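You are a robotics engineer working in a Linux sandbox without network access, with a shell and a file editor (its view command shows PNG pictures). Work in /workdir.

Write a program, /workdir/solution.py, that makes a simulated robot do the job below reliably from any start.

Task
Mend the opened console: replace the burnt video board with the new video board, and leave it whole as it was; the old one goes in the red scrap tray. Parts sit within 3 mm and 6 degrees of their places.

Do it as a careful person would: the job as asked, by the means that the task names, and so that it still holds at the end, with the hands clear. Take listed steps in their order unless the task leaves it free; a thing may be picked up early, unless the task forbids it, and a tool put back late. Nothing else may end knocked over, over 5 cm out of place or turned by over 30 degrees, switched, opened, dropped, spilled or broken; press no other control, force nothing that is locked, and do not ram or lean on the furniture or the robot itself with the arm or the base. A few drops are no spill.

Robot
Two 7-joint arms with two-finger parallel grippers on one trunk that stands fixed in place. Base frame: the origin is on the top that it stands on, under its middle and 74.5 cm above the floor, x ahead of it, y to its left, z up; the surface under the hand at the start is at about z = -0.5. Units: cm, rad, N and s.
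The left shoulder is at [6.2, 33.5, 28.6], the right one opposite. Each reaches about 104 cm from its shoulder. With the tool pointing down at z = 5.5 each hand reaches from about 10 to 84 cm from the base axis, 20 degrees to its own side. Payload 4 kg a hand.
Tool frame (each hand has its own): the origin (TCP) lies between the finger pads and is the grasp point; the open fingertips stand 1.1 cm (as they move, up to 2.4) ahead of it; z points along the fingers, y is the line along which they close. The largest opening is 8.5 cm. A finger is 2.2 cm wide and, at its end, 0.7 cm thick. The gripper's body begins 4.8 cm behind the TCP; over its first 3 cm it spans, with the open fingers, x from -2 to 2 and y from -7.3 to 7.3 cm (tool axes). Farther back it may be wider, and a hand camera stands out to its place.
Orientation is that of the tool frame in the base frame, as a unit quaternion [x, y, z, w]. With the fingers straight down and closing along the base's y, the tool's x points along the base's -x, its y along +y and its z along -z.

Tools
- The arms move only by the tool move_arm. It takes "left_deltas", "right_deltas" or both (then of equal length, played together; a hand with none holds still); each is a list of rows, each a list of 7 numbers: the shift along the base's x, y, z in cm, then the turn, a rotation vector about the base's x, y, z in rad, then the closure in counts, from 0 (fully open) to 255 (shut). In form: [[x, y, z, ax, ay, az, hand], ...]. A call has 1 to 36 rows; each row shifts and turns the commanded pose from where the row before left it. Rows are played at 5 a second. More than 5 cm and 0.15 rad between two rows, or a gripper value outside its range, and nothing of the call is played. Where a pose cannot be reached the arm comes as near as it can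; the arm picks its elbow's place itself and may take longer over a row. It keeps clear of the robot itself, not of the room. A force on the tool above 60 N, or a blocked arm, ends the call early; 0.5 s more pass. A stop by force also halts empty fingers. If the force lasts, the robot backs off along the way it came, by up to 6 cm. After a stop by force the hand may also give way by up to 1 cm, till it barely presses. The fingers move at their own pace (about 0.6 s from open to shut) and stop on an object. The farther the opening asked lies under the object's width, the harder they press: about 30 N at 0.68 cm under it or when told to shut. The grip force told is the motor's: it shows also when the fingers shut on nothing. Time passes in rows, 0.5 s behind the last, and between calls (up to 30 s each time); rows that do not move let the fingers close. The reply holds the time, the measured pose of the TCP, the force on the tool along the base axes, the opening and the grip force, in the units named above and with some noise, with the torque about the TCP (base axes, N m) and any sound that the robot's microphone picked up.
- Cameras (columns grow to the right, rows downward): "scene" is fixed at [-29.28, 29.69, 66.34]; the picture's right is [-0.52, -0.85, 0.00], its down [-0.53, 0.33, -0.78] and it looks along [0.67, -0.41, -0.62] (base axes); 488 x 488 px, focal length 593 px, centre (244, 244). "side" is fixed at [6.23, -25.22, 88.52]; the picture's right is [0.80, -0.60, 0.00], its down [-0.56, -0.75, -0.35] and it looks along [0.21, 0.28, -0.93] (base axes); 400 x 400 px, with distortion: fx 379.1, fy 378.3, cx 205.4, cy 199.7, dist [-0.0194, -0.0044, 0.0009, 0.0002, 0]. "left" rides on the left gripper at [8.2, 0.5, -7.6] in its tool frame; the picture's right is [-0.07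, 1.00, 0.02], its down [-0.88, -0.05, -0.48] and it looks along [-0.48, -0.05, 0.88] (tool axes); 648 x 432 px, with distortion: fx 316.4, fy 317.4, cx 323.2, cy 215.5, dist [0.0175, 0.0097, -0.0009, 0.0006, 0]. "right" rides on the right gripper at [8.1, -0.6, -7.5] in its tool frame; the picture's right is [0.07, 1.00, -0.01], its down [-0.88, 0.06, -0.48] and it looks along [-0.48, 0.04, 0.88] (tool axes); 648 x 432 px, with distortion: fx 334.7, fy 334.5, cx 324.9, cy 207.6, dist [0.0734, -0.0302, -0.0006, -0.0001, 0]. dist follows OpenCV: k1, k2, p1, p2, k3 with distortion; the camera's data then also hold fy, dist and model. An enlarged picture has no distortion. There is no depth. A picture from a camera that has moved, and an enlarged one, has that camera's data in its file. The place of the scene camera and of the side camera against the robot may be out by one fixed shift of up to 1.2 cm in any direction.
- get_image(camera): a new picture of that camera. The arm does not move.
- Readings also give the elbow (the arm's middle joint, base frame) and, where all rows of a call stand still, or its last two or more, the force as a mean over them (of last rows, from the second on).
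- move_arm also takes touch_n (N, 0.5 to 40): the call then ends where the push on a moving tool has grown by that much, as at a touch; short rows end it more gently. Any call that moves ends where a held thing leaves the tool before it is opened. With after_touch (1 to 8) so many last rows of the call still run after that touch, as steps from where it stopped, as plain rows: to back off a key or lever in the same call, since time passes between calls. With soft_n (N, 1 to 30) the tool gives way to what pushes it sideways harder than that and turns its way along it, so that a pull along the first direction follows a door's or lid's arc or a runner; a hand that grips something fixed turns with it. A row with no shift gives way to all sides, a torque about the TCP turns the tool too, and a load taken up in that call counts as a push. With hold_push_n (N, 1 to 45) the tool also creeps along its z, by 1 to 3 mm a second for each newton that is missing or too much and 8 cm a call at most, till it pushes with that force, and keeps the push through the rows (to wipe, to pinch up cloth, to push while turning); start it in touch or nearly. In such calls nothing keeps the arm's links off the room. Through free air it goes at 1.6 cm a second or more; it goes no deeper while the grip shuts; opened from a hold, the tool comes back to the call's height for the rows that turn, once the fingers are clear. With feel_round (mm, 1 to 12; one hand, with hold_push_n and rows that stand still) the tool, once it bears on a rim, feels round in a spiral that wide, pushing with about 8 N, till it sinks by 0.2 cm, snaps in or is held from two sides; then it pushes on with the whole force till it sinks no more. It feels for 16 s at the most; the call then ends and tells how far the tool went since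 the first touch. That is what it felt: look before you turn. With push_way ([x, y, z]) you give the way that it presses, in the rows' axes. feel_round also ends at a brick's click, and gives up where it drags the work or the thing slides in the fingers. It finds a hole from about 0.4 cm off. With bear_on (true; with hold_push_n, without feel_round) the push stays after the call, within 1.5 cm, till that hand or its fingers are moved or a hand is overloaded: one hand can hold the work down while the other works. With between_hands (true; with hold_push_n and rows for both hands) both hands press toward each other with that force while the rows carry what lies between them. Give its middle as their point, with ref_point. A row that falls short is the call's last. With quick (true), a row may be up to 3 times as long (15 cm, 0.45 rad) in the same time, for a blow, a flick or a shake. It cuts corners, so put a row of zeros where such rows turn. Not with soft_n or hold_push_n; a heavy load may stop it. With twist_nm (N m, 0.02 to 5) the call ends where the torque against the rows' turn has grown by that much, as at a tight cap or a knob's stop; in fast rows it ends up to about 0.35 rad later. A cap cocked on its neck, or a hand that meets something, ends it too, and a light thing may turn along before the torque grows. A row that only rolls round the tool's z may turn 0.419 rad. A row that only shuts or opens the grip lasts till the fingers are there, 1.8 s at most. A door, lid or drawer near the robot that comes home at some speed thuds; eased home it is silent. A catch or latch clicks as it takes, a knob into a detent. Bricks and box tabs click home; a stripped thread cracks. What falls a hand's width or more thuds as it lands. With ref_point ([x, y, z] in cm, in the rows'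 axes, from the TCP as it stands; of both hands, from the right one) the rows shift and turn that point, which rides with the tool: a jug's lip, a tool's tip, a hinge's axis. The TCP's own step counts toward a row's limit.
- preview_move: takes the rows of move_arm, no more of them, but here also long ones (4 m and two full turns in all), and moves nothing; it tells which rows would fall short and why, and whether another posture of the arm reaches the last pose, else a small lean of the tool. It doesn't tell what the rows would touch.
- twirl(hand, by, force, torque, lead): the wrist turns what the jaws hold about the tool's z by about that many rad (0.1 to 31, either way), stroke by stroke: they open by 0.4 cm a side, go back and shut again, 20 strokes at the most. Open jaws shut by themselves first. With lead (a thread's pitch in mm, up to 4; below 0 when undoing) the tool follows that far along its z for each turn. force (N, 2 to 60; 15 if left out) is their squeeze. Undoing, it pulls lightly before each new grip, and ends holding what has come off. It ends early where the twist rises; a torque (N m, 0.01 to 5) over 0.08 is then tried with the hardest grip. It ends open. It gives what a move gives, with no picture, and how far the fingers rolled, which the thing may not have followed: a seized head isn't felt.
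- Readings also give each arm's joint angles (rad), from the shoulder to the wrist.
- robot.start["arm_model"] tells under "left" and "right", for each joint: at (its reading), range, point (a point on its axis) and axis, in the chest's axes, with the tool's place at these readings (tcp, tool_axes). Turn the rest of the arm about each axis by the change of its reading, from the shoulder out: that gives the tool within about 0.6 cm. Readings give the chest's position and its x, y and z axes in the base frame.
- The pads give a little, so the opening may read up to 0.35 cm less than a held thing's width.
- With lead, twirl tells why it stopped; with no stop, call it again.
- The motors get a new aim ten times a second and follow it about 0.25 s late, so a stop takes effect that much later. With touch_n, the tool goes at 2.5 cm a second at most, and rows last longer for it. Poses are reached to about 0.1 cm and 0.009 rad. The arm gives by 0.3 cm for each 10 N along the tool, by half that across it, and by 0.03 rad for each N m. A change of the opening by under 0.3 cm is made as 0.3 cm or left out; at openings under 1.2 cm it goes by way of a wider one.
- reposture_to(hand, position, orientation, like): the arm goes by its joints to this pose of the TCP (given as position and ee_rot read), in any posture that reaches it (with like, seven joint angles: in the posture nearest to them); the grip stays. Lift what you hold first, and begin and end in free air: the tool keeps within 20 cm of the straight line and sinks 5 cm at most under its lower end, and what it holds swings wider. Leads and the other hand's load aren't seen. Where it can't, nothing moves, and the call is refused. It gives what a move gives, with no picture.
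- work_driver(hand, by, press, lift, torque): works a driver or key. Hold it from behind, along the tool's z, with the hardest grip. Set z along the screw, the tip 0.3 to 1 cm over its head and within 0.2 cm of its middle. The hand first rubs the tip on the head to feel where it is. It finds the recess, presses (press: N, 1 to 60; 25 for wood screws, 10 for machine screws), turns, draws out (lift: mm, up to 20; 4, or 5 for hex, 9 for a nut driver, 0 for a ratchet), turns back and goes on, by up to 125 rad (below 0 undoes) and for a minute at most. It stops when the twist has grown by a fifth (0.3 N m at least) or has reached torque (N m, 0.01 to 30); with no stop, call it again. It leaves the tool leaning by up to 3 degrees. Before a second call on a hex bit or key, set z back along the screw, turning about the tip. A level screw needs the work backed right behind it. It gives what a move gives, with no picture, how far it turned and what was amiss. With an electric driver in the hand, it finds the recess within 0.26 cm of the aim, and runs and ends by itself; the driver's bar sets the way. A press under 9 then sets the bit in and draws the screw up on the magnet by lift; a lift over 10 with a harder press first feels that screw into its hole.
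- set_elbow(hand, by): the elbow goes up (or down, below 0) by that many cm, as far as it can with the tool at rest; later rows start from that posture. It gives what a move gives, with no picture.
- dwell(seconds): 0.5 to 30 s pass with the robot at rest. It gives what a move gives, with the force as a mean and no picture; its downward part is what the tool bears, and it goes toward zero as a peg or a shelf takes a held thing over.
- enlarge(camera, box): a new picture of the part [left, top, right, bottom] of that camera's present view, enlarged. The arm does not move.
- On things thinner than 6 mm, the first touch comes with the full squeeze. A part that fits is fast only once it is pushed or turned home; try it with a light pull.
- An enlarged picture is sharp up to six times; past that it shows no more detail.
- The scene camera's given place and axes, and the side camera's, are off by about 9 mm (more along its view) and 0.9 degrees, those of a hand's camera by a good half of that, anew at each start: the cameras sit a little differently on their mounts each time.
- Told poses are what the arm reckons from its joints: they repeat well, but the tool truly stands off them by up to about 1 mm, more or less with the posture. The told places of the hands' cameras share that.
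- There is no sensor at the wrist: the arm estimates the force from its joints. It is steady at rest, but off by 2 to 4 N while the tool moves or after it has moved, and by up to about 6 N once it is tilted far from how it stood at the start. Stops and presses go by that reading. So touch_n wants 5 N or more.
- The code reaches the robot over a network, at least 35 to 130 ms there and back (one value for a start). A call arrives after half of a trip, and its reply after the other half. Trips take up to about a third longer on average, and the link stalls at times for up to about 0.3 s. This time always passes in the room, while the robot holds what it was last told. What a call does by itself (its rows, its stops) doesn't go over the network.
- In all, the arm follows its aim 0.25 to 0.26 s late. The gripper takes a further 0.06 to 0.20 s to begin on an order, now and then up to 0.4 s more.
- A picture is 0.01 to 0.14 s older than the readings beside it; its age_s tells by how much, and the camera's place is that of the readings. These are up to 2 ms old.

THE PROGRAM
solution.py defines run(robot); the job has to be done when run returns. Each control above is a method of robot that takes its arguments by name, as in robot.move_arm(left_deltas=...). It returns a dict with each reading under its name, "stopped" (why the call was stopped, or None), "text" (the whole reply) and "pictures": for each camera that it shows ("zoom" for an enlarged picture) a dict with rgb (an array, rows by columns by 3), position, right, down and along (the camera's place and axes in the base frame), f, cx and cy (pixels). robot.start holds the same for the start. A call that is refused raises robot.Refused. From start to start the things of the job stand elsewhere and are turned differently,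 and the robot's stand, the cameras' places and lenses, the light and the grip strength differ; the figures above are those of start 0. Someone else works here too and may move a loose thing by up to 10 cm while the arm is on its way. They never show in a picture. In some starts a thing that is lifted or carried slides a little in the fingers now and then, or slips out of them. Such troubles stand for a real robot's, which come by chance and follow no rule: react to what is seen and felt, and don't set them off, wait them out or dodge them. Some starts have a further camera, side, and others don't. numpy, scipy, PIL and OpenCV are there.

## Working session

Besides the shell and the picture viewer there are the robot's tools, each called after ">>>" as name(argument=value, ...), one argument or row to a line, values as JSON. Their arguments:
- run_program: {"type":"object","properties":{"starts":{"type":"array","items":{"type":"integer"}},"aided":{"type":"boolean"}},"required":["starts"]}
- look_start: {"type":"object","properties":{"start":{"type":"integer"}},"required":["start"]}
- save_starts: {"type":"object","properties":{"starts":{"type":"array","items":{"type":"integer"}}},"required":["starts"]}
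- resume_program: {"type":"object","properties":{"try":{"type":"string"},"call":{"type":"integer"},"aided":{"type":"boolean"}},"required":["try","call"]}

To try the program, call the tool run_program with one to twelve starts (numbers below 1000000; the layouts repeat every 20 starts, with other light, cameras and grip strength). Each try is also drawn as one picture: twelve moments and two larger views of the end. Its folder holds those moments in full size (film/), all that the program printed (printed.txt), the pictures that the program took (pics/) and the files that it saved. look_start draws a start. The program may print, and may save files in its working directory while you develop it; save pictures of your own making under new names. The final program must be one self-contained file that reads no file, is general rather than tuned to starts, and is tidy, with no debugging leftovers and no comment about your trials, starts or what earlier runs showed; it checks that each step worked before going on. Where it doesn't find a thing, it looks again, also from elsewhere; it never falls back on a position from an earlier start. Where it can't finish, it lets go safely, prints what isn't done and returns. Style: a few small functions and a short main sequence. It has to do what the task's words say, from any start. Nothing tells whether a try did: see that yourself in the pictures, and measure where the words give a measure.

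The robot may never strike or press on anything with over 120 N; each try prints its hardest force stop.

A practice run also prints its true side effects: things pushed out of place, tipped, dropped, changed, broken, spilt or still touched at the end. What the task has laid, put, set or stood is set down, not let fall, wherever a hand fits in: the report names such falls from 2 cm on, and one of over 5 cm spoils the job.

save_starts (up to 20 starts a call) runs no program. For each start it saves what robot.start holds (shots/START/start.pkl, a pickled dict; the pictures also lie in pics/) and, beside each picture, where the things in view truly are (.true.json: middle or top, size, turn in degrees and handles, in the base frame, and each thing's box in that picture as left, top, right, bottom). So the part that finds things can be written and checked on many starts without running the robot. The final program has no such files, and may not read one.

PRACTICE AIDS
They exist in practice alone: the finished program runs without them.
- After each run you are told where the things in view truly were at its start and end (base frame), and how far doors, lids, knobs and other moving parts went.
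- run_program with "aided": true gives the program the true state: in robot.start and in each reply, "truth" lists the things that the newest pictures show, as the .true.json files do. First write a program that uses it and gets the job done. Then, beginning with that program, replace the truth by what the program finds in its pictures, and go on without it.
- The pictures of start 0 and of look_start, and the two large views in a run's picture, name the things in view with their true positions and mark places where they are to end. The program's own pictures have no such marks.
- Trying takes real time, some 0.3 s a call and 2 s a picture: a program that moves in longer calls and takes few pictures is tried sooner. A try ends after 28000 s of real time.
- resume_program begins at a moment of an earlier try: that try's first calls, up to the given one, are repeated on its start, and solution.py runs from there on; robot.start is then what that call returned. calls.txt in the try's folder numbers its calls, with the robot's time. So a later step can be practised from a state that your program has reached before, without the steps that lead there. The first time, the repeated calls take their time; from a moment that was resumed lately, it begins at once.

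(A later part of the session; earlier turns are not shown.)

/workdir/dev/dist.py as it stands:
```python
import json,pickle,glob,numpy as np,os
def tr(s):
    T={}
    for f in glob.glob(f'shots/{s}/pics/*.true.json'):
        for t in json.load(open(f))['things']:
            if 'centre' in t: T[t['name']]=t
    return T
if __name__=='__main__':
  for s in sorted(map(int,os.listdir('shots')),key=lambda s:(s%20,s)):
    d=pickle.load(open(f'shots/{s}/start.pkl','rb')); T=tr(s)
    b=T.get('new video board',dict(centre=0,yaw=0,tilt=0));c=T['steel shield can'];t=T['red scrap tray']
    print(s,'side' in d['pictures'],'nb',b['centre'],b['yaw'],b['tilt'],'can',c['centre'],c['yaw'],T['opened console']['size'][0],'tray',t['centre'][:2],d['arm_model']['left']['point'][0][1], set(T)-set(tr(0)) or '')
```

```bash
cd /workdir && cat src/a_geometry.py src/b_vision.py; cat dev/r2.py
```

```text
"""Replace the burnt video board of an opened console.

Lengths are in cm, poses are 4 x 4 matrices in the base frame. A part's frame lies in the middle
of its underside, with x along its length and the video port or window toward -y. The console's
frame is that of the seated shield can.
"""
import re
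from contextlib import contextmanager, suppress
from itertools import product

import cv2
import numpy as np
from numpy.linalg import inv, norm
from scipy.optimize import least_squares
from scipy.spatial import ConvexHull, cKDTree
from scipy.spatial.transform import Rotation

UP = np.array([0.0, 0.0, 1.0])


class Trouble(Exception):
    """A step did not work out."""


class NotFound(Trouble):
    """A thing, or a way to it, is not where it was looked for."""


# ---------------------------------------------------------------- poses

def frame(position=(0, 0, 0), rotvec=(0, 0, 0)):
    pose = np.eye(4)
    pose[:3, :3] = cv2.Rodrigues(np.array(rotvec, float))[0]
    pose[:3, 3] = position
    return pose


def shift(x=0.0, y=0.0, z=0.0):
    return frame((x, y, z))


def turn(x=0.0, y=0.0, z=0.0):
    return frame(rotvec=(x, y, z))


def place(pose, points):
    return np.asarray(points, float) @ pose[:3, :3].T + pose[:3, 3]


def unit(vectors):
    return vectors / (norm(vectors, axis=-1, keepdims=True) + 1e-12)


def heading(pose):
    return np.arctan2(pose[1, 0], pose[0, 0])


def level(position, yaw):
    return frame(position, (0, 0, yaw))


def raised(pose, height):
    """The pose, lifted to that height if it is lower."""
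    return shift(z=max(0.0, height - pose[2, 3])) @ pose


def tilt(pose):
    return np.arccos(np.clip(pose[2, 2], -1, 1))


def difference(start, end):
    """Shift and rotation vector that lead from one pose to another."""
    rotation = Rotation.from_matrix(end[:3, :3] @ start[:3, :3].T)
    return end[:3, 3] - start[:3, 3], rotation.as_rotvec()


def close(one, other, cm, rad):
    way, rotvec = difference(one, other)
    return norm(way) <= cm and norm(rotvec) <= rad


def circle(count):
    return np.linspace(-np.pi, np.pi, count, endpoint=False)


def square_grid(pose, cells, cell):
    """Points of the pose's x-y plane, so many cells to each side of its origin."""
    x, y = np.meshgrid(*[np.arange(-cells, cells + 1) * cell] * 2)
    return place(pose, np.stack([x, y, 0 * x], -1))


# ---------------------------------------------------------------- shapes

class Shape:
    """A thing made of boxes (colour, x range, y range, z range, edge radius) and level circles.

    A box whose radius is None is only a patch of colour.
    """

    def __init__(self, boxes, circles=(), scale=1.0):
        self.boxes, self.circles, self.scale = boxes, circles, scale
        self.colours = [box[0] for box in boxes]
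        self.low, self.high = scale * np.array([box[1:4] for box in boxes]).transpose(2, 0, 1)
        self.middle = (self.low.min(0) + self.high.max(0)) / 2
        self.radius = norm(self.high.max(0) - self.middle)
        self.corners = np.array([corner for low, high in zip(self.low, self.high)
                                 for corner in product(*zip(low, high))])

    def scaled(self, scale):
        return Shape(self.boxes, self.circles, scale)

    def resting(self, attitude, spot):
        """The pose in which the thing, so turned, lies on a level top with its middle over spot."""
        rotation = attitude[:3, :3]
        pose = attitude.copy()
        pose[:3, 3] = spot - rotation @ self.middle
        pose[2, 3] = spot[2] - (self.corners @ rotation[2]).min()
        return pose

    def covers(self, pose, points, rim=0.0):
        """Which of the boxes lie under or over each point, give or take a rim."""
        points = place(inv(pose), points)[..., None, :2]
        return np.maximum(self.low[:, :2] - points, points - self.high[:, :2]).max(-1) < rim

    def distance(self, pose, points):
        points = place(inv(pose), points)[..., None, :]
        return norm(points - np.clip(points, self.low, self.high), axis=-1).min(-1)

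    def first_hit(self, pose, eye, points):
        """For rays from the eye to the points: the box met first (-1: none), and at what share."""
        back = inv(pose)
        start = place(back, eye)
        rate = (1 / (place(back, points) - start + 1e-9)).T
        first, index = np.full(rate.shape[1:], np.inf), np.full(rate.shape[1:], -1)
        for number, (low, high) in enumerate(zip(self.low - start, self.high - start)):
            slabs = [(r * a, r * b) for r, a, b in zip(rate, low, high)]
            enter = np.maximum.reduce([np.minimum(*slab) for slab in slabs])
            leave = np.minimum.reduce([np.maximum(*slab) for slab in slabs])
            met = (enter < leave) & (leave > 0) & (enter < first)
            first[met], index[met] = enter[met], number
        return index.T, first.T

    def edges(self, eye, spacing=0.09):
        """Points and tangents of the edges that face an eye, all in the thing's own frame."""
        points, tangents = [], []
        for box, low, high in zip(self.boxes, self.low, self.high):
            if box[4] is None:
                continue
            radius = box[4] * self.scale
            ends = np.array([low + radius, high - radius])
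            for axis, i, j in product(range(3), (0, 1), (0, 1)):
                a, b = (axis + 1) % 3, (axis + 2) % 3
                outward = np.zeros(3)
                outward[[a, b]] = 2 * i - 1, 2 * j - 1
                along = np.arange(ends[0, axis] + spacing, ends[1, axis] - spacing / 2, spacing)
                line = np.zeros((len(along), 3))
                line[:, axis], line[:, a], line[:, b] = along, ends[i, a], ends[j, b]
                seen = [(eye[a] - ends[i, a]) * outward[a], (eye[b] - ends[j, b]) * outward[b]]
                if max(seen) > 0:
                    side = unit(np.cross(np.eye(3)[axis], eye - line))
                    side *= np.sign(side @ outward)[:, None]
                    points.append(line + radius * (unit(outward) if min(seen) > 0 else side))
                    tangents.append(np.tile(np.eye(3)[axis], (len(line), 1)))
        ring = np.c_[np.cos(circle(28)), np.sin(circle(28)), np.zeros(28)]
        for *middle, radius in self.scale * np.reshape(self.circles, (-1, 4)):
            points.append(middle + radius * ring)
            tangents.append(np.cross(UP, ring))
        return np.concatenate(points), np.concatenate(tangents)


def video_board(card_colour, block_colour, *patches):
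    return Shape([(card_colour, (-2.2, 2.2), (-1.5, 1.5), (0, 0.16), 0),
                  (block_colour, (-1.6, 1.6), (-0.21, 1.2), (0.15, 1.34), 0.08),
                  ("grey", (-0.82, 0.82), (-1.5, -0.54), (0.16, 0.85), 0), *patches],
                 circles=list(product((-1.7, 1.7), [-0.8], (0, 0.16), [0.21])))


NEW_BOARD = video_board("blue", "cream")
BURNT_BOARD = video_board("charred", "grey",
                          ("blotched", (-1.4, 1.4), (-0.1, 1.1), (1.3, 1.341), None),
                          ("blue", (-2.2, 2.2), (-1.5, 1.5), (-0.001, 0), None))
CAN = Shape([("grey", (-2.7, 2.7), (-2.1, 2.1), (0, 2.1), 0.08),
             ("mottled", (-2.7, 2.7), (-2.1, 2.1), (-0.001, 0), None),
             ("grey", (-2.3, 2.3), (-1.7, 1.7), (-0.002, 0), None)])
CAN_VENTS = np.array([(0.6 * i, 0.6 * j, 2.1) for j in range(-2, 3) for i in range(-3, 4)])
SOCKET = Shape([("grey", (-2, 2), (-1.3, 1.3), (0, 0.28), 0.03),
                ("grey", (-1.34, 1.34), (0.21, 0.82), (0.28, 0.285), 0)],
               circles=[(-1.7, -0.8, 0.98, 0.095), (1.7, -0.8, 0.98, 0.095)])
CONSOLE = Shape([("green", (-17.1, 7.1), (-2.7, 14.5), (-0.1, 0.0), 0),
                 ("grey", (-17.5, 7.5), (-3.1, 14.9), (-1.7, -0.05), 0),
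                 *[("grey", (x, x + 0.3), (-3.1, 14.9), (0, 0.6), 0) for x in (-17.5, 7.2)],
                 *[("grey", (-17.5, 7.5), (y, y + 0.3), (0, 0.6), 0) for y in (-3.1, 14.6)],
                 ("grey", (-16.2, -7.0), (-1.8, 8.2), (0, 0.3), 0),
                 ("grey", (-13.4, -9.8), (0.7, 5.7), (0, 1.3), 0),
                 ("grey", (-16.3, -5.7), (10.0, 13.8), (0, 2.6), 0),
                 ("yellow", (-13.6, -8.4), (10.6, 13.1), (2.5, 2.65), 0),
                 ("grey", (0.0, 5.0), (7.8, 12.8), (0, 3.2), 0),
                 ("grey", (-2.4, 2.4), (-1.8, 1.8), (0, 1.65), 0)])
TRAY = Shape([("red", (-5.5, 5.5), (-4.5, 4.5), (0, 0.5), 0),
              *[("red", (x, x + 0.4), (-4.5, 4.5), (0, 2.4), 0) for x in (-5.5, 5.1)],
              *[("red", (-5.5, 5.5), (y, y + 0.4), (0, 2.4), 0) for y in (-4.5, 4.1)]])
SOCKET_TOP = 0.3
CASE_DEPTH = 1.7


# ---------------------------------------------------------------- pictures

def ramp(values, zero, one):
    return np.clip((values - zero) / (one - zero), 0, 1)


def likeness(rgb):
    """How much each pixel looks like each named colour, from 0 to 1."""
    r, g, b = np.log(np.float32(rgb) + 8).transpose(2, 0, 1)
    cool, bluish, light = g - r, b - g, g - np.median(g)
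    plain = ramp(abs(cool), 0.25, 0.13)
    mottled = ramp(cv2.blur(abs(g - cv2.blur(g, (3, 3))), (5, 5)), 0.04, 0.08)
    grey = plain * ramp(abs(bluish + 0.05), 0.35, 0.2)
    cream = plain * ramp(abs(bluish + 0.2), 0.3, 0.15) * ramp(light, -0.9, -0.4)
    pale = np.maximum(cream, grey * ramp(light, -0.2, 0.2))
    green = 0.4 * ramp(cool, 0, 0.1) + 0.6 * ramp(cool, 0.1, 0.3) * ramp(bluish, -0.1, -0.25)
    blue = ramp(bluish - 0.25 * cool, 0.04, 0.2) * ramp(cool, -0.3, -0.15)
    red = ramp(cool, -0.35, -0.55) * ramp(bluish - cool, 0, 0.15)
    brown = ramp(cool, -0.08, -0.2) * ramp(bluish - 0.5 * cool, 0.05, -0.05) * (1 - red)
    return {
        "mat": ramp(cool, 0.12, 0.2) * ramp(abs(bluish), 0.28, 0.2),
        "green": np.maximum(green, 0.4 * pale),  # glare turns a circuit board pale
        "blue": np.maximum(blue, 0.4 * pale),
        "yellow": ramp(bluish, -0.65, -0.9) * ramp(abs(cool + 0.1), 0.35, 0.25),
        "charred": np.maximum.reduce([brown, blue, 0.8 * grey]) * (0.3 + 0.7 * mottled),
        "blotched": np.maximum(brown, 0.5 * grey) * mottled,
        "red": red, "grey": grey, "cream": cream, "pale": pale, "mottled": mottled,
    }


class Picture:
    """A picture freed of distortion, with the pose of its camera."""

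    def __init__(self, data):
        self.rgb = np.ascontiguousarray(data["rgb"], np.uint8)
        self.focal = np.array([data["f"], data.get("fy", data["f"])])
        self.centre = np.array([data["cx"], data["cy"]]) - 0.5
        axes = Rotation.from_matrix(np.c_[data["right"], data["down"], data["along"]])
        self.pose = frame(data["position"], axes.as_rotvec())
        self.screens = []
        self.gains = np.ones(3)
        if data.get("dist") is not None:
            lens = np.r_[np.c_[np.diag(self.focal), self.centre], [UP]]
            self.rgb = cv2.undistort(self.rgb, lens, np.array(data["dist"], float))

    @property
    def eye(self):
        return self.pose[:3, 3]

    def project(self, points):
        seen = place(inv(self.pose), points)
        return seen[..., :2] / np.maximum(seen[..., 2:], 0.01) * self.focal + self.centre

    def pixels_per_cm(self, point):
        return self.focal[0] / max(place(inv(self.pose), point)[2], 1.0)

    def sample(self, pixels, blur=0.6):
        smooth = cv2.GaussianBlur(self.rgb.astype(np.float32), (0, 0), blur)
        return cv2.remap(smooth, pixels.astype(np.float32), None, cv2.INTER_LINEAR,
                         borderMode=cv2.BORDER_REPLICATE)

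    def shows(self, points):
        """Which points lie within the picture and not behind the fingers or their load."""
        pixels = self.project(points)
        shown = ((pixels > 3) & (pixels < np.array(self.rgb.shape[1::-1]) - 4)).all(-1)
        for shape, pose in self.screens:
            shown &= shape.first_hit(pose, self.eye, points)[1] > 1
        return shown

    def colours_at(self, grid):
        """Colour likeness at a grid of points, and which of them are in view."""
        cell = norm(grid[0, 1] - grid[0, 0]) * self.pixels_per_cm(grid.mean((0, 1)))
        rgb = self.sample(self.project(grid), np.clip(cell / 3, 0.5, 3))
        return likeness(np.minimum(rgb * self.gains, 255)), self.shows(grid)


# ---------------------------------------------------------------- finding things

class Mat:
    """The job mat as far as it has been seen. The things of the job lie on it."""
    colour = np.array([0.65, 1.0, 0.96])

    def __init__(self, pictures):
        self.height = 0.0
        self.outline = np.zeros((0, 2))
        for picture in pictures:
            self.extend(picture)

    def extend(self, picture, cell=0.5):
        """Add what a picture shows of the mat, and set that camera's white balance by it."""
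        grid = square_grid(shift(40, 0, self.height), 130, cell)
        colours, shown = picture.colours_at(grid)
        mask = ((colours["mat"] > 0.5) & shown).astype(np.uint8)
        mask = cv2.morphologyEx(mask, cv2.MORPH_OPEN, np.ones((5, 5)))
        count, labels = cv2.connectedComponents(mask)
        for patch in (grid[labels == label, :2] for label in range(1, count)):
            joined = self.holds(patch).sum() * cell ** 2 > 20
            if joined or (not picture.screens and len(patch) * cell ** 2 > 200):
                points = np.concatenate([self.outline, patch])
                self.outline = points[ConvexHull(points).vertices]
        bare = (mask > 0) & self.holds(grid)
        if bare.sum() * cell ** 2 > 100:
            gains = self.colour / (np.median(picture.sample(picture.project(grid))[bare], 0) + 1)
            picture.gains[:] = gains / gains.min()

    def holds(self, points, rim=0.0):
        if not len(self.outline):
            return np.zeros(points.shape[:-1], bool)
        sides = ConvexHull(self.outline).equations
        return (points[..., :2] @ sides[:, :2].T + sides[:, 2]).max(-1) < rim

    @property
    def middle(self):
        return np.r_[(self.outline.min(0) + self.outline.max(0)) / 2, self.height]

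    def spots(self, spacing):
        grid = square_grid(frame(self.middle), int(45 / spacing), spacing)
        return grid[self.holds(grid)]


def match_colours(shape, picture, spot, reach, attitudes, allowed=None):
    """Slide the thing, in each attitude, round a spot: (score, pose) pairs, the best first."""
    cells = 24
    cell = 1.1 * shape.radius / cells
    slide = int(reach / cell) + 1
    grid = square_grid(frame(spot + UP * (shape.middle[2] - shape.low[:, 2].min())),
                       cells + slide, cell)
    colours, shown = picture.colours_at(grid)
    counted = shown & allowed(grid) if allowed else shown
    votes = {name: np.float32((2 * colours[name] - 0.8) * counted) for name in shape.colours}
    if "cream" in votes:  # a pale thing has to stand out, or paper and glare would pass for it
        votes["around"] = np.float32(-0.5 * colours["pale"] * shown)
    footprint = np.prod(np.ptp(shape.corners, axis=0)[:2]) / cell ** 2
    found = []
    for attitude in attitudes:
        pose = shape.resting(attitude, spot)
        boxes = shape.first_hit(pose, picture.eye, grid[slide:-slide, slide:-slide])[0]
        names = np.array(shape.colours + ["around"])[boxes]
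        scores = sum(cv2.matchTemplate(vote, np.float32(names == name), cv2.TM_CCORR)
                     for name, vote in votes.items())
        for _ in range(3):
            _, best, _, where = cv2.minMaxLoc(scores)
            found.append((best / footprint, shift(*cell * np.subtract(where, slide)) @ pose))
            cv2.circle(scores, where, cells, -footprint, cv2.FILLED)
    return sorted(found, key=lambda pair: -pair[0])


def nearest_edges(shape, picture, pose, reach):
    """Visible edge points of the thing, their normals in the picture and the edges found there."""
    points, tangents = shape.edges(place(inv(pose), picture.eye))
    world = place(pose, points)
    buried = (1 - shape.first_hit(pose, picture.eye, world)[1]) * norm(world - picture.eye, axis=1)
    seen = picture.shows(world) & (buried < 0.12)
    points, tangents = points[seen], tangents[seen]
    if len(points) < 30:
        raise NotFound("too little of the part is in view")
    pixels = picture.project(world[seen])
    along = unit(picture.project(place(pose, points + 0.01 * tangents)) - pixels)
    normals = along[:, ::-1] * (1, -1)
    density = picture.pixels_per_cm(pose[:3, 3])
    steps = np.arange(-int(reach * density) - 3, int(reach * density) + 4)
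    across = pixels[:, None] + steps[:, None] * normals[:, None]
    strips = np.concatenate([across + k * 0.02 * density * along[:, None] for k in (-1, 0, 1)])
    profile = np.log(picture.sample(strips, 0.8) + 40).reshape(3, *across.shape[:2], 3).mean(0)
    slope = norm(profile[:, 2:] - profile[:, :-2], axis=2)
    before, here, after = slope[:, :-2], slope[:, 1:-1], slope[:, 2:]
    steps = steps[2:-2]
    merit = np.sqrt(here) * np.exp(-(steps / (reach * density)) ** 2)
    best = np.arange(len(points)), (merit * (here >= before) * (here >= after)).argmax(1)
    bend = np.maximum(2 * here[best] - before[best] - after[best], 1e-6)
    offsets = steps[best[1]] + np.clip((after[best] - before[best]) / bend / 2, -1, 1)
    return points, normals / density, pixels + offsets[:, None] * normals, here[best] > 0.07


def fit_edges(shape, picture, guess, reach, free_axes):
    """Fit the thing's edges to the picture: (share of the edges that agree, pose).

    The guess may be off by reach and turned about its free axes, such as "xz". Edges have to agree
    in all directions, so that mere parallel lines do not pass for the thing.
    """
    play = np.array([1, 1, 1] + [0.3 if axis in free_axes else 0.002 for axis in "xyz"])
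    change = np.zeros(6)

    def posed(values):
        return guess @ frame(values[:3], values[3:])

    for span in np.geomspace(reach, 0.05, 7):
        points, normals, targets, clear = nearest_edges(shape, picture, posed(change), span)

        def gaps(values):
            return ((picture.project(place(posed(values), points)) - targets) * normals).sum(1)

        slopes = 1e4 * np.array([gaps(change + step) - gaps(change) for step in np.eye(6) / 1e4]).T
        stiffness = np.diag((2 * span / play) ** 2)
        for _ in range(4):
            gap = gaps(change)
            weighted = slopes.T * clear / (1 + (3 * gap / span) ** 2)
            change -= np.linalg.solve(weighted @ slopes + stiffness,
                                      weighted @ gap + stiffness @ change)
    agreeing = normals[clear & (abs(gaps(change)) < 0.025)]
    all_round = np.trace(np.linalg.pinv(normals.T @ normals) @ agreeing.T @ agreeing) / 2
    return min(len(agreeing) / len(normals), all_round), posed(change)


def dark_spots(picture, size):
    """Middles of the round dark spots that are about that many pixels wide."""
    grey = cv2.GaussianBlur(picture.rgb.mean(2).astype(np.float32), (0, 0), max(0.6, size / 10))
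    window = np.ones((int(size * 1.5) | 1,) * 2, np.uint8)
    ground = cv2.morphologyEx(grey, cv2.MORPH_CLOSE, window)
    dark = (ground - grey) / (ground + 8)
    mask = (dark > 0.12) & (dark > 0.5 * cv2.dilate(dark, window))
    _, _, stats, middles = cv2.connectedComponentsWithStats(mask.astype(np.uint8))
    wide, tall, area = stats[:, 2:].T
    return middles[(area > 0.2 * size ** 2) & (area > 0.5 * wide * tall)
                   & (np.maximum(wide, tall) < 1.8 * size)]


def find_vents(picture, near):
    """The grid of vents on the can's top: (points of CAN_VENTS, their pixels), or None."""
    spots = dark_spots(picture, 0.2 * picture.pixels_per_cm(near))
    if len(spots) < 32:
        return None
    tree, grid = cKDTree(spots), np.round(CAN_VENTS[:, :2] / 0.6)
    for middle, neighbours in zip(spots, tree.query(spots, 10)[1]):
        for a, b in product(spots[neighbours[1:]] - middle, repeat=2):
            if a[1] * b[0] - a[0] * b[1] < 0.7 * norm(a) * norm(b):
                continue
            expected = middle + grid @ (a, b)
            for ring, needed in ((1, 8), (2, 21), (3, 32)):
                gaps, index = tree.query(expected)
                used = (gaps < 0.25 * min(norm(a), norm(b))) & (abs(grid).max(1) <= ring)
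                if used.sum() < needed:
                    break
                warp = cv2.findHomography(grid[used], spots[index[used]])[0]
                expected = cv2.perspectiveTransform(grid[None], warp)[0]
            else:
                return CAN_VENTS[used], spots[index[used]]
    return None


def vents_like(picture, guess):
    """The vents, numbered the way round that is nearest to the guessed pose of the can."""
    found = find_vents(picture, place(guess, CAN_VENTS.mean(0)))
    if found is None:
        raise NotFound("the shield can is not where it was expected")
    points, pixels = found
    expected = picture.project(place(guess, points))
    if ((expected - expected.mean(0)) * pixels).sum() < 0:
        points = points * (-1, -1, 1)
    return points, pixels


def fit_vents(picture, guess, scale):
    """The pose of the can from one picture."""
    points, pixels = vents_like(picture, guess)

    def gaps(v):
        vents = place(guess @ frame(v[:3], v[3:]), points * scale)
        return (picture.project(vents) - pixels).ravel()

    fit = least_squares(gaps, np.zeros(6))
    return guess @ frame(fit.x[:3], fit.x[3:])


def fit_camera(views, guess):
    """From several views of the level can: the camera's error on its mount, can pose and scale."""
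    def gaps(v):
        error, can = frame(v[:3], v[3:6]), level(v[6:9], v[9])
        result = [v[:3] / 3, v[3:6] / 0.05]
        for picture, points, pixels in views:
            as_told = picture.pose @ inv(error) @ inv(picture.pose) @ can
            gap = picture.project(place(as_told, points * v[10])) - pixels
            result.append((gap - 0.97 * gap.mean(0)).ravel())  # a whole view shares the arm's error
        return np.concatenate(result)

    fit = least_squares(gaps, np.r_[np.zeros(6), guess[:3, 3], heading(guess), 1.0])
    if np.std(fit.fun) > 0.3 or norm(fit.x[:3]) > 2:
        raise Trouble("the views of the shield can disagree")
    return frame(fit.x[:3], fit.x[3:6]), level(fit.x[6:9], fit.x[9]), fit.x[10]


from common import *
ims=[]
g0=fit_edges; S=[]
def fit_edges(*a):
    r=g0(*a); S.append(r[0]); return r
import common; common.fit_edges=fit_edges
m0=match_colours
def mc(*a):
    r=m0(*a)
    if a[3]>2: print('   match %.2f'%r[0][0],ps(r[0][1]))
    return r
common.match_colours=mc
for f in sys.argv[1:]:
    d=rec('runs/'+f+'.pkl'); t=d['truth']; n=int(f.split('start')[1].split('/')[0]); b,_=bench_of(n if n<60 else n%20)
    th={'new board':b.new,'shield can':b.can,'burnt board':b.burnt}[d['name']]; th.shape=d['shape']; th.pose=d['before']; th.fallen=True
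    S.clear(); t0=time.time()
    try: th.spot(FakeHand(d['pic']),d['args'][0],(lambda p: ~b.in_console(p)) if th is b.can else None); r='ok'
    except NotFound as e: r='FAIL'
    print(f,r,ps(th.pose),'q',th.quarters,'d',th.middle-t['centre'],t['yaw'],t['tilt'],'n',len(S),'max %.2f'%max(S,default=0),'%.1fs'%(time.time()-t0))
    ims.append(label(draw(d['pic'],th.shape,th.pose),f+' '+r))
sheet(ims,2)
```

```bash
cd /workdir && cat src/c_things.py src/d_arms.py
```

```text
# ---------------------------------------------------------------- the things of the job

HEADINGS = [turn(z=angle) for angle in circle(36)]
LANDINGS = [(turn(), 0), (turn(), 1.4), (turn(x=np.pi), 0), (turn(y=0.8), 0), (turn(y=-0.8), 0),
            (turn(), 2.8), (turn(x=np.pi), 1.4), (turn(x=-np.pi / 2), 0), (turn(x=np.pi / 2), 0)]
LEANS = (0, -0.3, 0.3, -0.6, 0.6)
SWINGS = [turn(x=x) for x in LEANS]
TILTS = [turn(z=z) @ turn(y=y) @ swing for z in (-0.2, 0, 0.2) for y in LEANS for swing in SWINGS]
DOWN = turn(x=np.pi)
HOVER = shift(z=-3.5)
SEARCH = 5.0


def fingertip(opening):
    """How far the fingertips stand ahead of the TCP."""
    return np.sqrt(5.75 ** 2 - (opening / 2 - 0.55) ** 2) - 3.3


class Thing:
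    """A thing and the pose in which it was last seen."""
    least_likeness = 0.3

    def __init__(self, name, shape):
        self.name, self.shape, self.pose = name, shape, None
        self.fallen = False

    @property
    def middle(self):
        return place(self.pose, self.shape.middle)

    def spot(self, hand, ground, allowed=None):
        """Find the thing by its colours, near a point of the ground.

        If it fell, it may lie on any face, propped up or on top of something.
        """
        picture, lookalikes = hand.zoom(self, ground, self.shape.radius + SEARCH), []
        for face, rise in LANDINGS if self.fallen else LANDINGS[:1]:
            turns, tried = [yaw @ face for yaw in HEADINGS], list(lookalikes)
            matches = match_colours(self.shape, picture, ground + rise * UP, SEARCH, turns, allowed)
            for score, pose in matches:
                if score < self.least_likeness or len(tried) > 3:
                    break
                self.pose = pose
                pixel = picture.project(self.middle)
                if all(norm(pixel - old) > 2 * picture.pixels_per_cm(ground) for old in tried):
                    tried.append(pixel)
                    with suppress(NotFound):
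                        if self.confirm(hand):
                            return
                        lookalikes.append(pixel)
        raise NotFound(f"the {self.name} is not where it was expected")

    def confirm(self, hand):
        """Whether this really is the thing. A large one is told by its colours alone."""
        return True


class Part(Thing):
    """A thing that sits in the console's seat, so high over the main board."""

    def __init__(self, name, shape, seat_height):
        super().__init__(name, shape)
        self.seat_height = seat_height
        self.hemmed_in = False

    @property
    def quarters(self):
        """By how many quarter turns about its length the part has tipped over, from -2 to 1."""
        return round(np.arctan2(self.pose[2, 1], self.pose[2, 2]) / (np.pi / 2) + 2) % 4 - 2

    @property
    def face(self):
        return turn(x=self.quarters * np.pi / 2)

    @property
    def top(self):
        """The middle of the uppermost face, in the part's own frame."""
        box = self.shape.high[:, 2].argmax()
        return np.r_[(self.shape.low + self.shape.high)[box, :2] / 2, self.shape.high[box, 2]]

    def seat(self, console):
        return console @ shift(z=self.seat_height * self.shape.scale)

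    def guesses(self, picture, held):
        """Starts for the edge fit: first as if little had changed, then by the colours."""
        steady, loose = ("", "x") if held else ("z", "xyz")
        yield self.pose, 0.12, steady
        yield self.pose, 0.3, steady
        yield self.pose, 0.25, loose
        for x, y in [] if held else product((-0.3, 0.3), repeat=2):
            yield self.pose @ shift(x, y), 0.25, steady
        ground = np.r_[self.middle[:2], place(self.pose, self.shape.corners)[:, 2].min()]
        for way_round in [self.pose] if held else [self.pose, turn(z=np.pi) @ self.pose]:
            attitudes = [way_round @ lean for lean in (SWINGS if held else TILTS)]
            for _, pose in match_colours(self.shape, picture, ground, 1.5, attitudes)[:5]:
                yield pose, 0.25, loose
                yield frame(unit(picture.eye - pose[:3, 3])) @ pose, 0.25, loose

    def measure(self, hand):
        """Bring the pose up to date with a close look. A new tilt has to fit clearly better."""
        picture = hand.zoom(self, self.middle, self.shape.radius + 0.3)
        fits = []
        for guess, reach, free_axes in self.guesses(picture, hand.load is self):
            share, pose = fit_edges(self.shape, picture, guess, reach, free_axes)
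            fits.append((share - 0.1 * ("x" in free_axes), pose))
            if fits[-1][0] > 0.75:
                break
        share, pose = max(fits, key=lambda fit: fit[0])
        if share < (0.65 if self.quarters else 0.5):
            raise NotFound(f"the {self.name} is not where it was expected")
        self.pose = pose

    def confirm(self, hand):
        self.measure(hand)
        return True


class Board(Part):
    """A video board. It is held by the ends of its block."""
    length, grip_point, leeway = 3.2, (0, 0.65, 0.54), 1.0
    least_likeness = 0.2

    def confirm(self, hand):
        """The edges have to fit, and only the burnt board's block is mottled on top."""
        self.measure(hand)
        top = square_grid(self.pose @ frame(self.top), 8, 0.13)[5:-5]
        colours, _ = hand.zoom(self, self.middle, self.shape.radius).colours_at(top)
        mottled = colours["mottled"].mean() > 0.5
        return self.quarters != 0 or mottled == ("blotched" in self.shape.colours)


class Can(Part):
    """The shield can. It is held by its ends and, while upright, told by its vents."""
    length, grip_point, leeway = 5.4, (0, 0, 0.95), 1.4

    def spot(self, hand, ground, allowed=None):
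        """Both ends look alike, so the can is taken to lie the way round that it last did."""
        guess = level(ground, heading(self.pose))
        with suppress(NotFound):
            self.pose = fit_vents(hand.zoom(self, ground + UP, SEARCH + 2), guess, self.shape.scale)
            if abs(self.pose[2, 3] - ground[2]) < 3.5:  # else it is the can shown on the leaflet
                return
        super().spot(hand, ground, allowed)
        if self.pose[:3, 0] @ guess[:3, 0] < 0:
            self.pose = self.pose @ turn(z=np.pi)

    def measure(self, hand):
        if self.quarters:
            super().measure(hand)
        else:
            self.pose = fit_vents(hand.zoom(self, self.middle, 3.5), self.pose, self.shape.scale)


def pinch(point, span, yaw, lean=0.0, slide=0.0):
    """The pose of the tool whose fingertips close on a span about a point."""
    return level(point, yaw) @ turn(y=lean) @ shift(slide, 0, fingertip(span)) @ DOWN


def grips(part):
    """The two proper poses of the tool on a part: camera on the side of the port, and opposite."""
    scale = part.shape.scale
    return [pinch(scale * np.array(part.grip_point), scale * part.length, yaw)
            for yaw in (-np.pi / 2, np.pi / 2)]


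def makeshift_grips(part):
    """(pose of the tool, span) pairs that pinch a part along or across, as it lies."""
    corners = place(part.face, part.shape.corners)
    floor = corners[:, 2].max() - 0.7 * part.top[2]
    rim = corners[corners[:, 2] > floor, :2]
    middle = np.r_[(rim.min(0) + rim.max(0)) / 2, floor]
    ways = zip(circle(4), np.ptp(rim, axis=0)[[1, 0, 1, 0]])
    return [(inv(part.face) @ pinch(middle, span, yaw, lean, slide), span)
            for slide, lean, (yaw, span) in product((0, -0.7, 0.7), LEANS[:3], ways)]


# ---------------------------------------------------------------- arms

UPPER_ARM, FOREARM, HAND_LENGTH = 42.08, 31.43, 30.95
HAND_BALLS = np.array([(0, 4.3, -6, 2.7), (0, -4.3, -6, 2.7), (0, 0, -9, 4.2), (0, 0, -14, 4.6),
                       (0, 0, -20, 4.6), (0, 0, -26, 5), (8.7, 0, -8.7, 2.6), (5.5, 2.5, -16.5, 3),
                       (5.5, -2.5, -16.5, 3), (-4.5, 0, -12, 2.5)])
STAND_BALLS = np.array([(0, 0, 6, 9)] + [(6, y, z, 7) for y in (-33, 33) for z in (4, 14, 24)])
AMPLE_ROOM = 4.0
SIDEWAYS_STIFFNESS = 50.0
TOUCH = 6
SHUT = 255


def gap(balls, others):
    """The least distance between two sets of balls (x, y, z, radius)."""
    return (norm(balls[:, None, :3] - others[:, :3], axis=2) - balls[:, 3:] - others[:, 3]).min()


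def finger_balls(pose, opening):
    """Balls that cover the fingers, which grow thicker toward the hand."""
    middles = [(x, side * (opening / 2 + max(0.35, back / 2 - 0.5)), fingertip(opening) - back)
               for x in (-0.75, 0, 0.75) for side in (-1, 1) for back in np.arange(0.35, 4, 0.6)]
    return np.c_[place(pose, middles), np.full(len(middles), 0.35)]


def choose(options, room):
    """The option that leaves the most room."""
    rooms = [room(option) for option in options]
    if max(rooms, default=-np.inf) < -3:
        raise NotFound("there is no safe way to get there")
    return options[np.argmax(rooms)]


class Arm:
    """The geometry of one arm, always with its elbow up."""

    def __init__(self, start, side, mat):
        self.mat = mat
        self.mirror = 1 if side == "left" else -1
        model = start["arm_model"][side]
        self.shoulder = np.array(model["point"][0]) * (1, 1, 0) + start["chest position"]
        self.wrist_limits = np.minimum(np.array(model["range"])[4:, 1], (1.7, np.pi, np.pi))
        self.walls = None

    def bound_room(self):
        """Free room is a funnel over the mat, as steep as the leaflet, and up to the shoulder."""
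        ring = np.c_[np.cos(circle(12)), np.sin(circle(12))]
        foot = np.r_[self.mat.outline, self.mat.outline - 8 * unit(self.mat.middle[:2])]
        top = np.r_[(foot[:, None] + 10 * ring).reshape(-1, 2), self.shoulder[:2] + 10 * ring]
        layers = (foot, -2), (top, 25), (top, 99)
        self.walls = ConvexHull([(x, y, z) for layer, z in layers for x, y in layer]).equations

    def bearing(self, point):
        return np.arctan2(point[1] - self.shoulder[1], point[0] - self.shoulder[0])

    def stretch(self, pose):
        return norm(place(pose, -HAND_LENGTH * UP) - self.shoulder)

    def posture(self, pose):
        """The joint angles for a pose of the tool, and balls that cover the arm in it."""
        wrist, stretch = place(pose, -HAND_LENGTH * UP), self.stretch(pose)
        bend = np.arccos(np.clip((stretch ** 2 - UPPER_ARM ** 2 - FOREARM ** 2)
                                 / (2 * UPPER_ARM * FOREARM), -1, 1))
        pitch = (np.arccos((wrist - self.shoulder)[2] / stretch)
                 - np.arctan2(FOREARM * np.sin(bend), UPPER_ARM + FOREARM * np.cos(bend)))
        upper = level(self.shoulder, self.bearing(wrist)) @ turn(y=pitch)
        rest = inv(upper @ turn(y=bend)) @ pose @ turn(z=np.pi)
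        angles = np.array([-self.bearing(wrist), pitch, 0, bend, np.arctan2(rest[1, 2], rest[0, 2]),
                           tilt(rest), np.arctan2(rest[2, 1], -rest[2, 0])])
        angles[::2] *= self.mirror
        elbow = place(upper, UPPER_ARM * UP)
        links = np.r_[np.linspace(self.shoulder, elbow, 7)[3:-1], np.linspace(elbow, wrist, 6)]
        return angles, np.r_[np.c_[links, np.full(len(links), 5.0)],
                             np.c_[place(pose, HAND_BALLS[:, :3]), HAND_BALLS[:, 3]]]

    def balls(self, poses):
        return np.concatenate([self.posture(pose)[1] for pose in poses])

    def room(self, poses):
        """How many cm the arm keeps from the walls, the stand and its limits in all these poses."""
        room = AMPLE_ROOM
        for pose in poses:
            angles, balls = self.posture(pose)
            beyond_walls = balls[:, :3] @ self.walls[:, :3].T + self.walls[:, 3] + balls[:, 3:]
            room = min(room, 3 * (self.stretch(pose) - 27), 3 * (71.3 - self.stretch(pose)),
                       15 * (self.wrist_limits - abs(angles[4:])).min() - 5, 20 * angles[5] - 4,
                       gap(balls, STAND_BALLS) + 1, -beyond_walls.max())
        return room

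    def roll(self, pose):
        return -self.mirror * self.posture(pose)[0][6]

    def over(self, position, roll):
        """The tool pointing down with the wrist so rolled. It leans only where reach demands."""
        for lean in sorted(np.linspace(-0.6, 0.6, 25), key=abs):
            pose = level(position, self.bearing(position)) @ turn(y=lean) @ turn(z=roll) @ DOWN
            if 28.4 < self.stretch(pose) < 70:
                break
        return pose

    def route(self, start, end):
        """Poses along the straight way, with the wrist turning where there is most room."""
        way = end[:3, 3] - start[:3, 3]
        shares = np.linspace(0, 1, int(norm(way) / 10) + 2)
        first, last = np.clip([self.roll(start), self.roll(end)], -2.9, 2.9)
        return max(([self.over(start[:3, 3] + share * way, first + share ** delay * (last - first))
                     for share in shares] for delay in (1, 0.1, 10)), key=self.room)


class Hand(Arm):
    """One arm with its gripper and camera."""

    def __init__(self, robot, side, mat):
        super().__init__(robot.start, side, mat)
        self.robot, self.side = robot, side
        self.other = None
        self.closure = 0
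        self.load, self.grip, self.span = None, None, None
        self.latched = False
        self.setbacks = []
        self.note(robot.start)
        self.camera = Picture(robot.start["pictures"][side])
        self.camera.pose = inv(self.pose) @ self.camera.pose
        self.camera_error = np.eye(4)

    def note(self, reply):
        rotvec = Rotation.from_quat(reply[self.side + "_ee_rot"]).as_rotvec()
        self.note_pose(frame(reply[self.side + "_position"], rotvec))
        self.width = reply[self.side + "_width"]
        self.force = np.array(reply[self.side + "_force"])
        for sound in re.findall("snap|click|pop", str(reply.get("heard"))):
            self.latched = sound != "pop"

    def note_pose(self, pose):
        self.pose = pose
        if self.load:
            self.load.pose = pose @ inv(self.grip)

    def check_load(self):
        """Notice a load that has left the fingers or tipped over between them."""
        part = self.load
        if part and abs(self.width - self.span) > 0.5:
            self.load = part if self.width > 0.5 else None
            self.span, part.fallen = self.width, True
            raise Trouble(f"the {part.name} has slipped")

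    def act(self, control, **arguments):
        """Run a control of the robot, take in its readings and tell whether it was stopped."""
        try:
            reply = control(**arguments)
        except self.robot.Refused as refusal:
            raise Trouble(f"a call was refused: {refusal}") from refusal
        for hand in (self, self.other):
            hand.note(reply)
        for hand in (self, self.other):
            hand.check_load()
        if reply["stopped"] and not {"touch_n", "feel_round"} & set(arguments):
            raise Trouble(f"a move was stopped: {reply['stopped']}")
        return bool(reply["stopped"])

    def move(self, target, step=3.0, rest=1, **options):
        """Go straight to a pose and tell whether a touch ended the move."""
        way, rotvec = difference(self.pose, target)
        count = min(int(max(norm(way) / step, norm(rotvec) / 0.1)) + 1, 36 - rest)
        rows = [[*(np.r_[way, rotvec] / count).tolist(), self.closure]] * count
        rows += [[0] * 6 + [self.closure]] * rest
        return self.act(self.robot.move_arm, **{self.side + "_deltas": rows}, **options)

    def glide(self, target):
        """Go to a nearby pose by the joints, which keeps the elbow up."""
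        start, (way, rotvec) = self.pose, difference(self.pose, target)
        count = int(max(norm(way) / 12, tilt(inv(start) @ target) / 0.35)) + 1
        if close(start, target, 0.2, 0.03):
            return
        for share in np.arange(1, count + 1) / count:
            pose = frame(start[:3, 3] + share * way, share * rotvec) @ frame(-start[:3, 3]) @ start
            self.act(self.robot.reposture_to, hand=self.side, position=pose[:3, 3].tolist(),
                     orientation=Rotation.from_matrix(pose[:3, :3]).as_quat().tolist(),
                     like=self.posture(pose)[0].tolist())

    def strain(self, way):
        """Pull (1) or push (-1) harder and harder until something gives, then ease off."""
        start, slack, asked = self.pose, self.force, np.zeros(3)
        while (self.latched == (way > 0) and abs(self.force[2]) < 44 and abs(asked[2]) < 3.5
               and abs(self.pose[2, 3] - start[2, 3]) < 0.4):
            step = 0.3 * way * UP + (self.force - slack) * (1, 1, 0) / SIDEWAYS_STIFFNESS
            self.move(frame(step) @ self.pose, step=0.1)
            asked += step
        self.move(frame((self.pose - start)[:3, 3] - asked) @ self.pose, step=0.3)

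    def lift(self, height, **options):
        return self.move(shift(z=height) @ self.pose, **options)

    def open(self, width=8.5):
        closure = float(SHUT * (1 - min(width, 8.5) / 8.5))
        if closure != self.closure:
            self.closure = closure
            self.move(self.pose, rest=3)

    def travel(self, target, height=None, crowded=False):
        """Go up to a height, over to the target and down; the other hand steps aside first."""
        height = self.mat.height + 11 if height is None else height
        height = max(height, self.pose[2, 3], target[2, 3])
        route = self.route(raised(self.pose, height), raised(target, height)) + [target]
        if not crowded:
            self.other.step_aside(self.balls([self.pose] + route))
        for pose in route:
            self.glide(pose)
        self.move(target)

    def step_aside(self, swept):
        if self.load or gap(self.balls([self.pose]), swept) > 3:
            return
        places = [self.over(spot + height * UP, roll) for spot in self.mat.spots(7)
                  for height in (14, 24) for roll in (-2.2, -1.1, 0, 1.1, 2.2)]
        self.travel(choose(places, lambda pose: (
            min(self.room([pose]), gap(self.balls([pose]), swept) / 2 - 3) - self.effort(pose))),
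            crowded=True)

    def effort(self, pose):
        way, roll = norm((pose - self.pose)[:3, 3]), self.roll(pose) - self.roll(self.pose)
        return 0.01 * way + 0.2 * abs(roll)

    def misgivings(self, poses):
        """Poses in which a step went wrong count against a plan, so the next try differs."""
        return 1.5 * sum(any(close(pose, old, 5, 0.25) for pose in poses) for old in self.setbacks)

    def viewpoint(self, point, distance, yaw, pitch=0.0):
        """The pose from which the camera looks straight at a point."""
        aim = place(self.camera.pose, distance * UP)
        return level(point, yaw) @ turn(y=-pitch) @ DOWN @ frame(-aim)

    def picture(self, data, subject=None):
        """A picture of this hand's camera, knowing what the fingers and their load hide."""
        picture = Picture(data)
        self.note_pose(picture.pose @ inv(self.camera.pose))
        picture.pose, picture.gains = picture.pose @ self.camera_error, self.camera.gains
        half = self.width / 2
        fingers = Shape([("grey", (-1.2, 1.2), sides, (-4, fingertip(self.width) + 0.1), 0)
                         for sides in ((half - 0.05, half + 1), (-half - 1, 0.05 - half))]
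                        + [("grey", (-2, 2), (-7.3, 7.3), (-9, -2), 0)])
        picture.screens = [(fingers, self.pose)]
        if self.load and self.load is not subject:
            picture.screens.append((self.load.shape, self.load.pose))
        return picture

    def look(self):
        return self.picture(self.robot.get_image(camera=self.side)["pictures"][self.side])

    def zoom(self, subject, point, radius):
        """An enlarged picture of what lies within a radius of a point."""
        point = place(inv(self.pose), point)
        size = np.array(self.camera.rgb.shape[1::-1])
        half = size * np.clip(radius * self.camera.pixels_per_cm(point) / size[1], 1 / 12, 1 / 2)
        middle = np.clip(self.camera.project(point), half, size - half)
        box = np.r_[middle - half, middle + half].astype(int).tolist()
        reply = self.robot.enlarge(camera=self.side, box=box)
        return self.picture(reply["pictures"]["zoom"], subject)

    def grasp(self, part, grip, span):
        self.open(0)
        self.load, self.grip, self.span = part, grip, self.width
        if abs(self.width - span) > 0.5:
            part.fallen = True
            self.release()
            raise Trouble(f"the {part.name} is not between the fingers")

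    def look_at_load(self):
        """See how the load really sits in the fingers."""
        self.load.measure(self)
        self.grip = inv(self.load.pose) @ self.pose

    def release(self):
        part, self.load = self.load, None
        self.open(self.width + part.leeway)
        self.move(self.pose @ shift(z=-3), step=1.0)
```

```bash
cd /workdir && cat dev/common.py | head -60; cat dev/debug.py | head -80
```

```text
import sys,glob,pickle,time,os,json
sys.path.insert(0,'/workdir/dev')
exec(''.join(open(f).read() for f in sorted(glob.glob('/workdir/src/[a-z]_*.py'))))
np.set_printoptions(suppress=True,linewidth=170,precision=3)
from dist import tr
def TT(s):
    T=tr(s%20); T.update(tr(s)); return T
def draw(pic,shape,pose,col=(255,0,255),im=None):
    im=pic.rgb[...,::-1].copy() if im is None else im
    p,_=shape.edges(place(inv(pose),pic.eye),.09 if shape.radius<5 else .3); w=place(pose,p); ok=pic.shows(w)&(shape.first_hit(pose,pic.eye,w)[1]>.985)
    for u in pic.project(w[ok]): cv2.circle(im,tuple(np.round(u*16).astype(int)),16,col,-1,cv2.LINE_AA,4)
    return im
def sheet(ims,cols,out='/tmp/a.png',size=(648,432)):
    ims=[cv2.resize(i,size,interpolation=cv2.INTER_AREA) for i in ims]; ims+=[0*ims[0]]*(-len(ims)%cols)
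    cv2.imwrite(out,np.vstack([np.hstack(ims[i:i+cols]) for i in range(0,len(ims),cols)]))
def ps(p): return '[%.2f %.2f %.2f] yaw %.1f tilt %.1f'%(*p[:3,3],np.degrees(heading(p)),np.degrees(np.arccos(min(1,p[2,2]))))
SH={'new board':NEW_BOARD,'burnt board':BURNT_BOARD,'socket':SOCKET,'shield can':CAN,'scrap tray':TRAY,'console':CONSOLE}
def rec(f):
    d=pickle.load(open(f,'rb')); p=Picture.__new__(Picture); p.rgb=np.ascontiguousarray(cv2.imdecode(d['jpg'],1)[...,::-1]); p.pose,p.focal,p.centre=d['pose'],d['focal'],d['centre']
    p.screens=[(Shape(b,(),s),q) for b,s,q in d['screens']]; d['pic']=p; d['shape']=SH[d['name']].scaled(d['scale']); d['file']=f
    return d
def label(im,t): cv2.putText(im,t,(3,16),0,.55,(0,255,255),1,cv2.LINE_AA); return im
class FakeRobot:
    Refused=KeyError
    def __init__(s,n): s.start=pickle.load(open(f'/workdir/shots/{n}/start.pkl','rb'))
def bench_of(n):
    b=Bench(FakeRobot(n)); T=TT(n); t=T['steel shield can']; sc=t['size'][0]/5.4
    for h in b.hands: h.bound_room()
    for th in (b.console,b.new,*b.seated): th.shape=th.shape.scaled(sc)
    b.can.pose=level((*t['centre'][:2],t['foot_top_z'][0]),np.radians(t['yaw'])); b.settle_console(b.can)
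    b.mat.height=b.console.pose[2,3]-1.7*sc
    return b,T
class FakeHand:
    def __init__(s,pic,load=None): s.pic,s.load=pic,load
    def zoom(s,*a): return s.pic


# ======== development log
import pickle as _pk, time as _tm, sys as _sys
np.set_printoptions(suppress=True, linewidth=170, precision=2)
_S = dict(n=0, t=0, truth={}, pic=None, k=0, depth=0)
_LOG = open('log.txt', 'w')
def _log(*a): print('%3d %5.1f' % (_S['n'], _S['t']), ' ' * _S['depth'], *a, file=_LOG, flush=True)
def _ps(p): return 'None' if p is None else '[%.2f %.2f %.2f] y%.1f t%.1f' % (*p[:3, 3], np.degrees(heading(p)), np.degrees(tilt(p)))
class _Robot:
    def __init__(s, r): s._r = r; s.start = r.start; s.Refused = r.Refused
    def __getattr__(s, name):
        def f(**kw):
            _S['n'] += 1
            try: d = getattr(s._r, name)(**kw)
            except s.Refused as e: _log(name, 'REFUSED', e, kw); raise
            _S['t'] = d.get('time_s', _S['t'])
            for t in d.get('truth') or []:
                if 'centre' in t: _S['truth'][t['name']] = t
            if name in ('move_arm', 'reposture_to'):
                side = kw.get('hand') or ('left' if 'left_deltas' in kw else 'right')
                extra = [l for l in d['text'].split('\n') if l and not l.startswith(('left_', 'right_', 'chest', 'time_s', 'left joints', 'right joints', 'stopped'))]
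                q = np.array(d[side + '_joint angles'])
                _log(name[:4], side[0], np.sum(kw[side + '_deltas'], 0)[:3] if name == 'move_arm' else 'dq %.2f' % abs(q - kw['like']).max(), '->', d[side + '_position'], 'F', d[side + '_force'], 'w', d[side + '_width'], 'q357', q[[2, 4, 6]], (d['stopped'] or '')[:150], *extra)
            return d
        return f
_NAMES = {'shield can': 'steel shield can', 'new board': 'new video board', 'burnt board': 'burnt video board', 'scrap tray': 'red scrap tray', 'console': 'opened console'}
def _wrap_look(cls, m):
    g = cls.__dict__[m]
    def f(self, hand, *a, **k):
        before = self.pose; err = None; _S['shares'] = []; n0 = len(_S.setdefault('pics', []))
        try: return g(self, hand, *a, **k)
        except Trouble as e: err = e; raise
        finally:
            t = _S['truth'].get(_NAMES.get(self.name))
            _log(m.upper(), self.name, _ps(before), '=>', err or _ps(self.pose), np.array(_S['shares']), *(['TRUE d', self.middle - t['centre'], 'y', t['yaw'], 't', t.get('tilt')] if t and self.pose is not None else []))
            if _S['pics'][n0:]:
                p = _S['pics'][n0]
                _pk.dump(dict(name=self.name, scale=self.shape.scale, before=before, after=self.pose, args=[x for x in a if isinstance(x, np.ndarray)], err=str(err), truth=t, pose=p.pose, focal=p.focal, centre=p.centre,
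                              jpg=cv2.imencode('.jpg', p.rgb[..., ::-1], [cv2.IMWRITE_JPEG_QUALITY, 97, cv2.IMWRITE_JPEG_SAMPLING_FACTOR, cv2.IMWRITE_JPEG_SAMPLING_FACTOR_444])[1], screens=[(s.boxes, s.scale, q) for s, q in p.screens], held=hand.load is self, hand=hand.pose), open('%03d_%s_%s.pkl' % (p.n, m, self.name.split()[0]), 'wb'))
    setattr(cls, m, f)
for _c in (Thing, Part, Board, Can):
    for _m in ('spot', 'measure'):
        if _m in _c.__dict__ and (_c, _m) != (Part, 'spot'): _wrap_look(_c, _m)
def _pic(self, *a, _g=Hand.picture, **k):
    p = _g(self, *a, **k); p.n = _S['n']; _S.setdefault('pics', []).append(p); return p
Hand.picture = _pic
def fit_edges(*a, _g=fit_edges, **k):
    r = _g(*a, **k); _S.setdefault('shares', []).append(r[0]); return r
def match_colours(*a, _g=match_colours, **k):
    r = _g(*a, **k); _log('match', a[0].colours[0], 'reach', a[3], '%.2f' % r[0][0], _ps(r[0][1])); return r
def fit_camera(*a, _g=fit_camera):
    r = _g(*a); _log('CAMERA', r[0][:3, 3], _ps(r[1]), '%.4f' % r[2], _S['truth'].get('steel shield can')); return r
def _trace(name):
    g = globals()[name]
    def f(*a, **k):
        _log('>', name, *[x.name if isinstance(x, Thing) else x.side for x in a if isinstance(x, (Thing, Hand))]); _S['depth'] += 1
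        try: return g(*a, **k)
        except Trouble as e: _log('TROUBLE in', name, e); raise
        finally: _S['depth'] -= 1
    globals()[name] = f
for _n in 'find calibrate find_seat free_place bracing_poses take_hold pull_out pick_up carry set_down line_up press_on_top enter_seat take_off_can scrap_burnt_board fit empty_hands put_right roll_on'.split():
    if _n in globals(): _trace(_n)
def choose(options, room, _g=choose):
    t = _tm.process_time()
    try: r = _g(options, room)
    except Trouble: _log('choose FAILED', _sys._getframe(1).f_code.co_name, len(options), max([room(o) for o in options], default=None)); raise
    _log('choose', _sys._getframe(1).f_code.co_name, len(options), 'room %.1f' % room(r), '%.1fs' % (_tm.process_time() - t)); return r
def run(robot, _g=run):
    t = _tm.time(); _g(_Robot(robot)); print('calls', _S['n'], 'real %.0f s' % (_tm.time() - t), 'cpu %.0f' % _tm.process_time())
```

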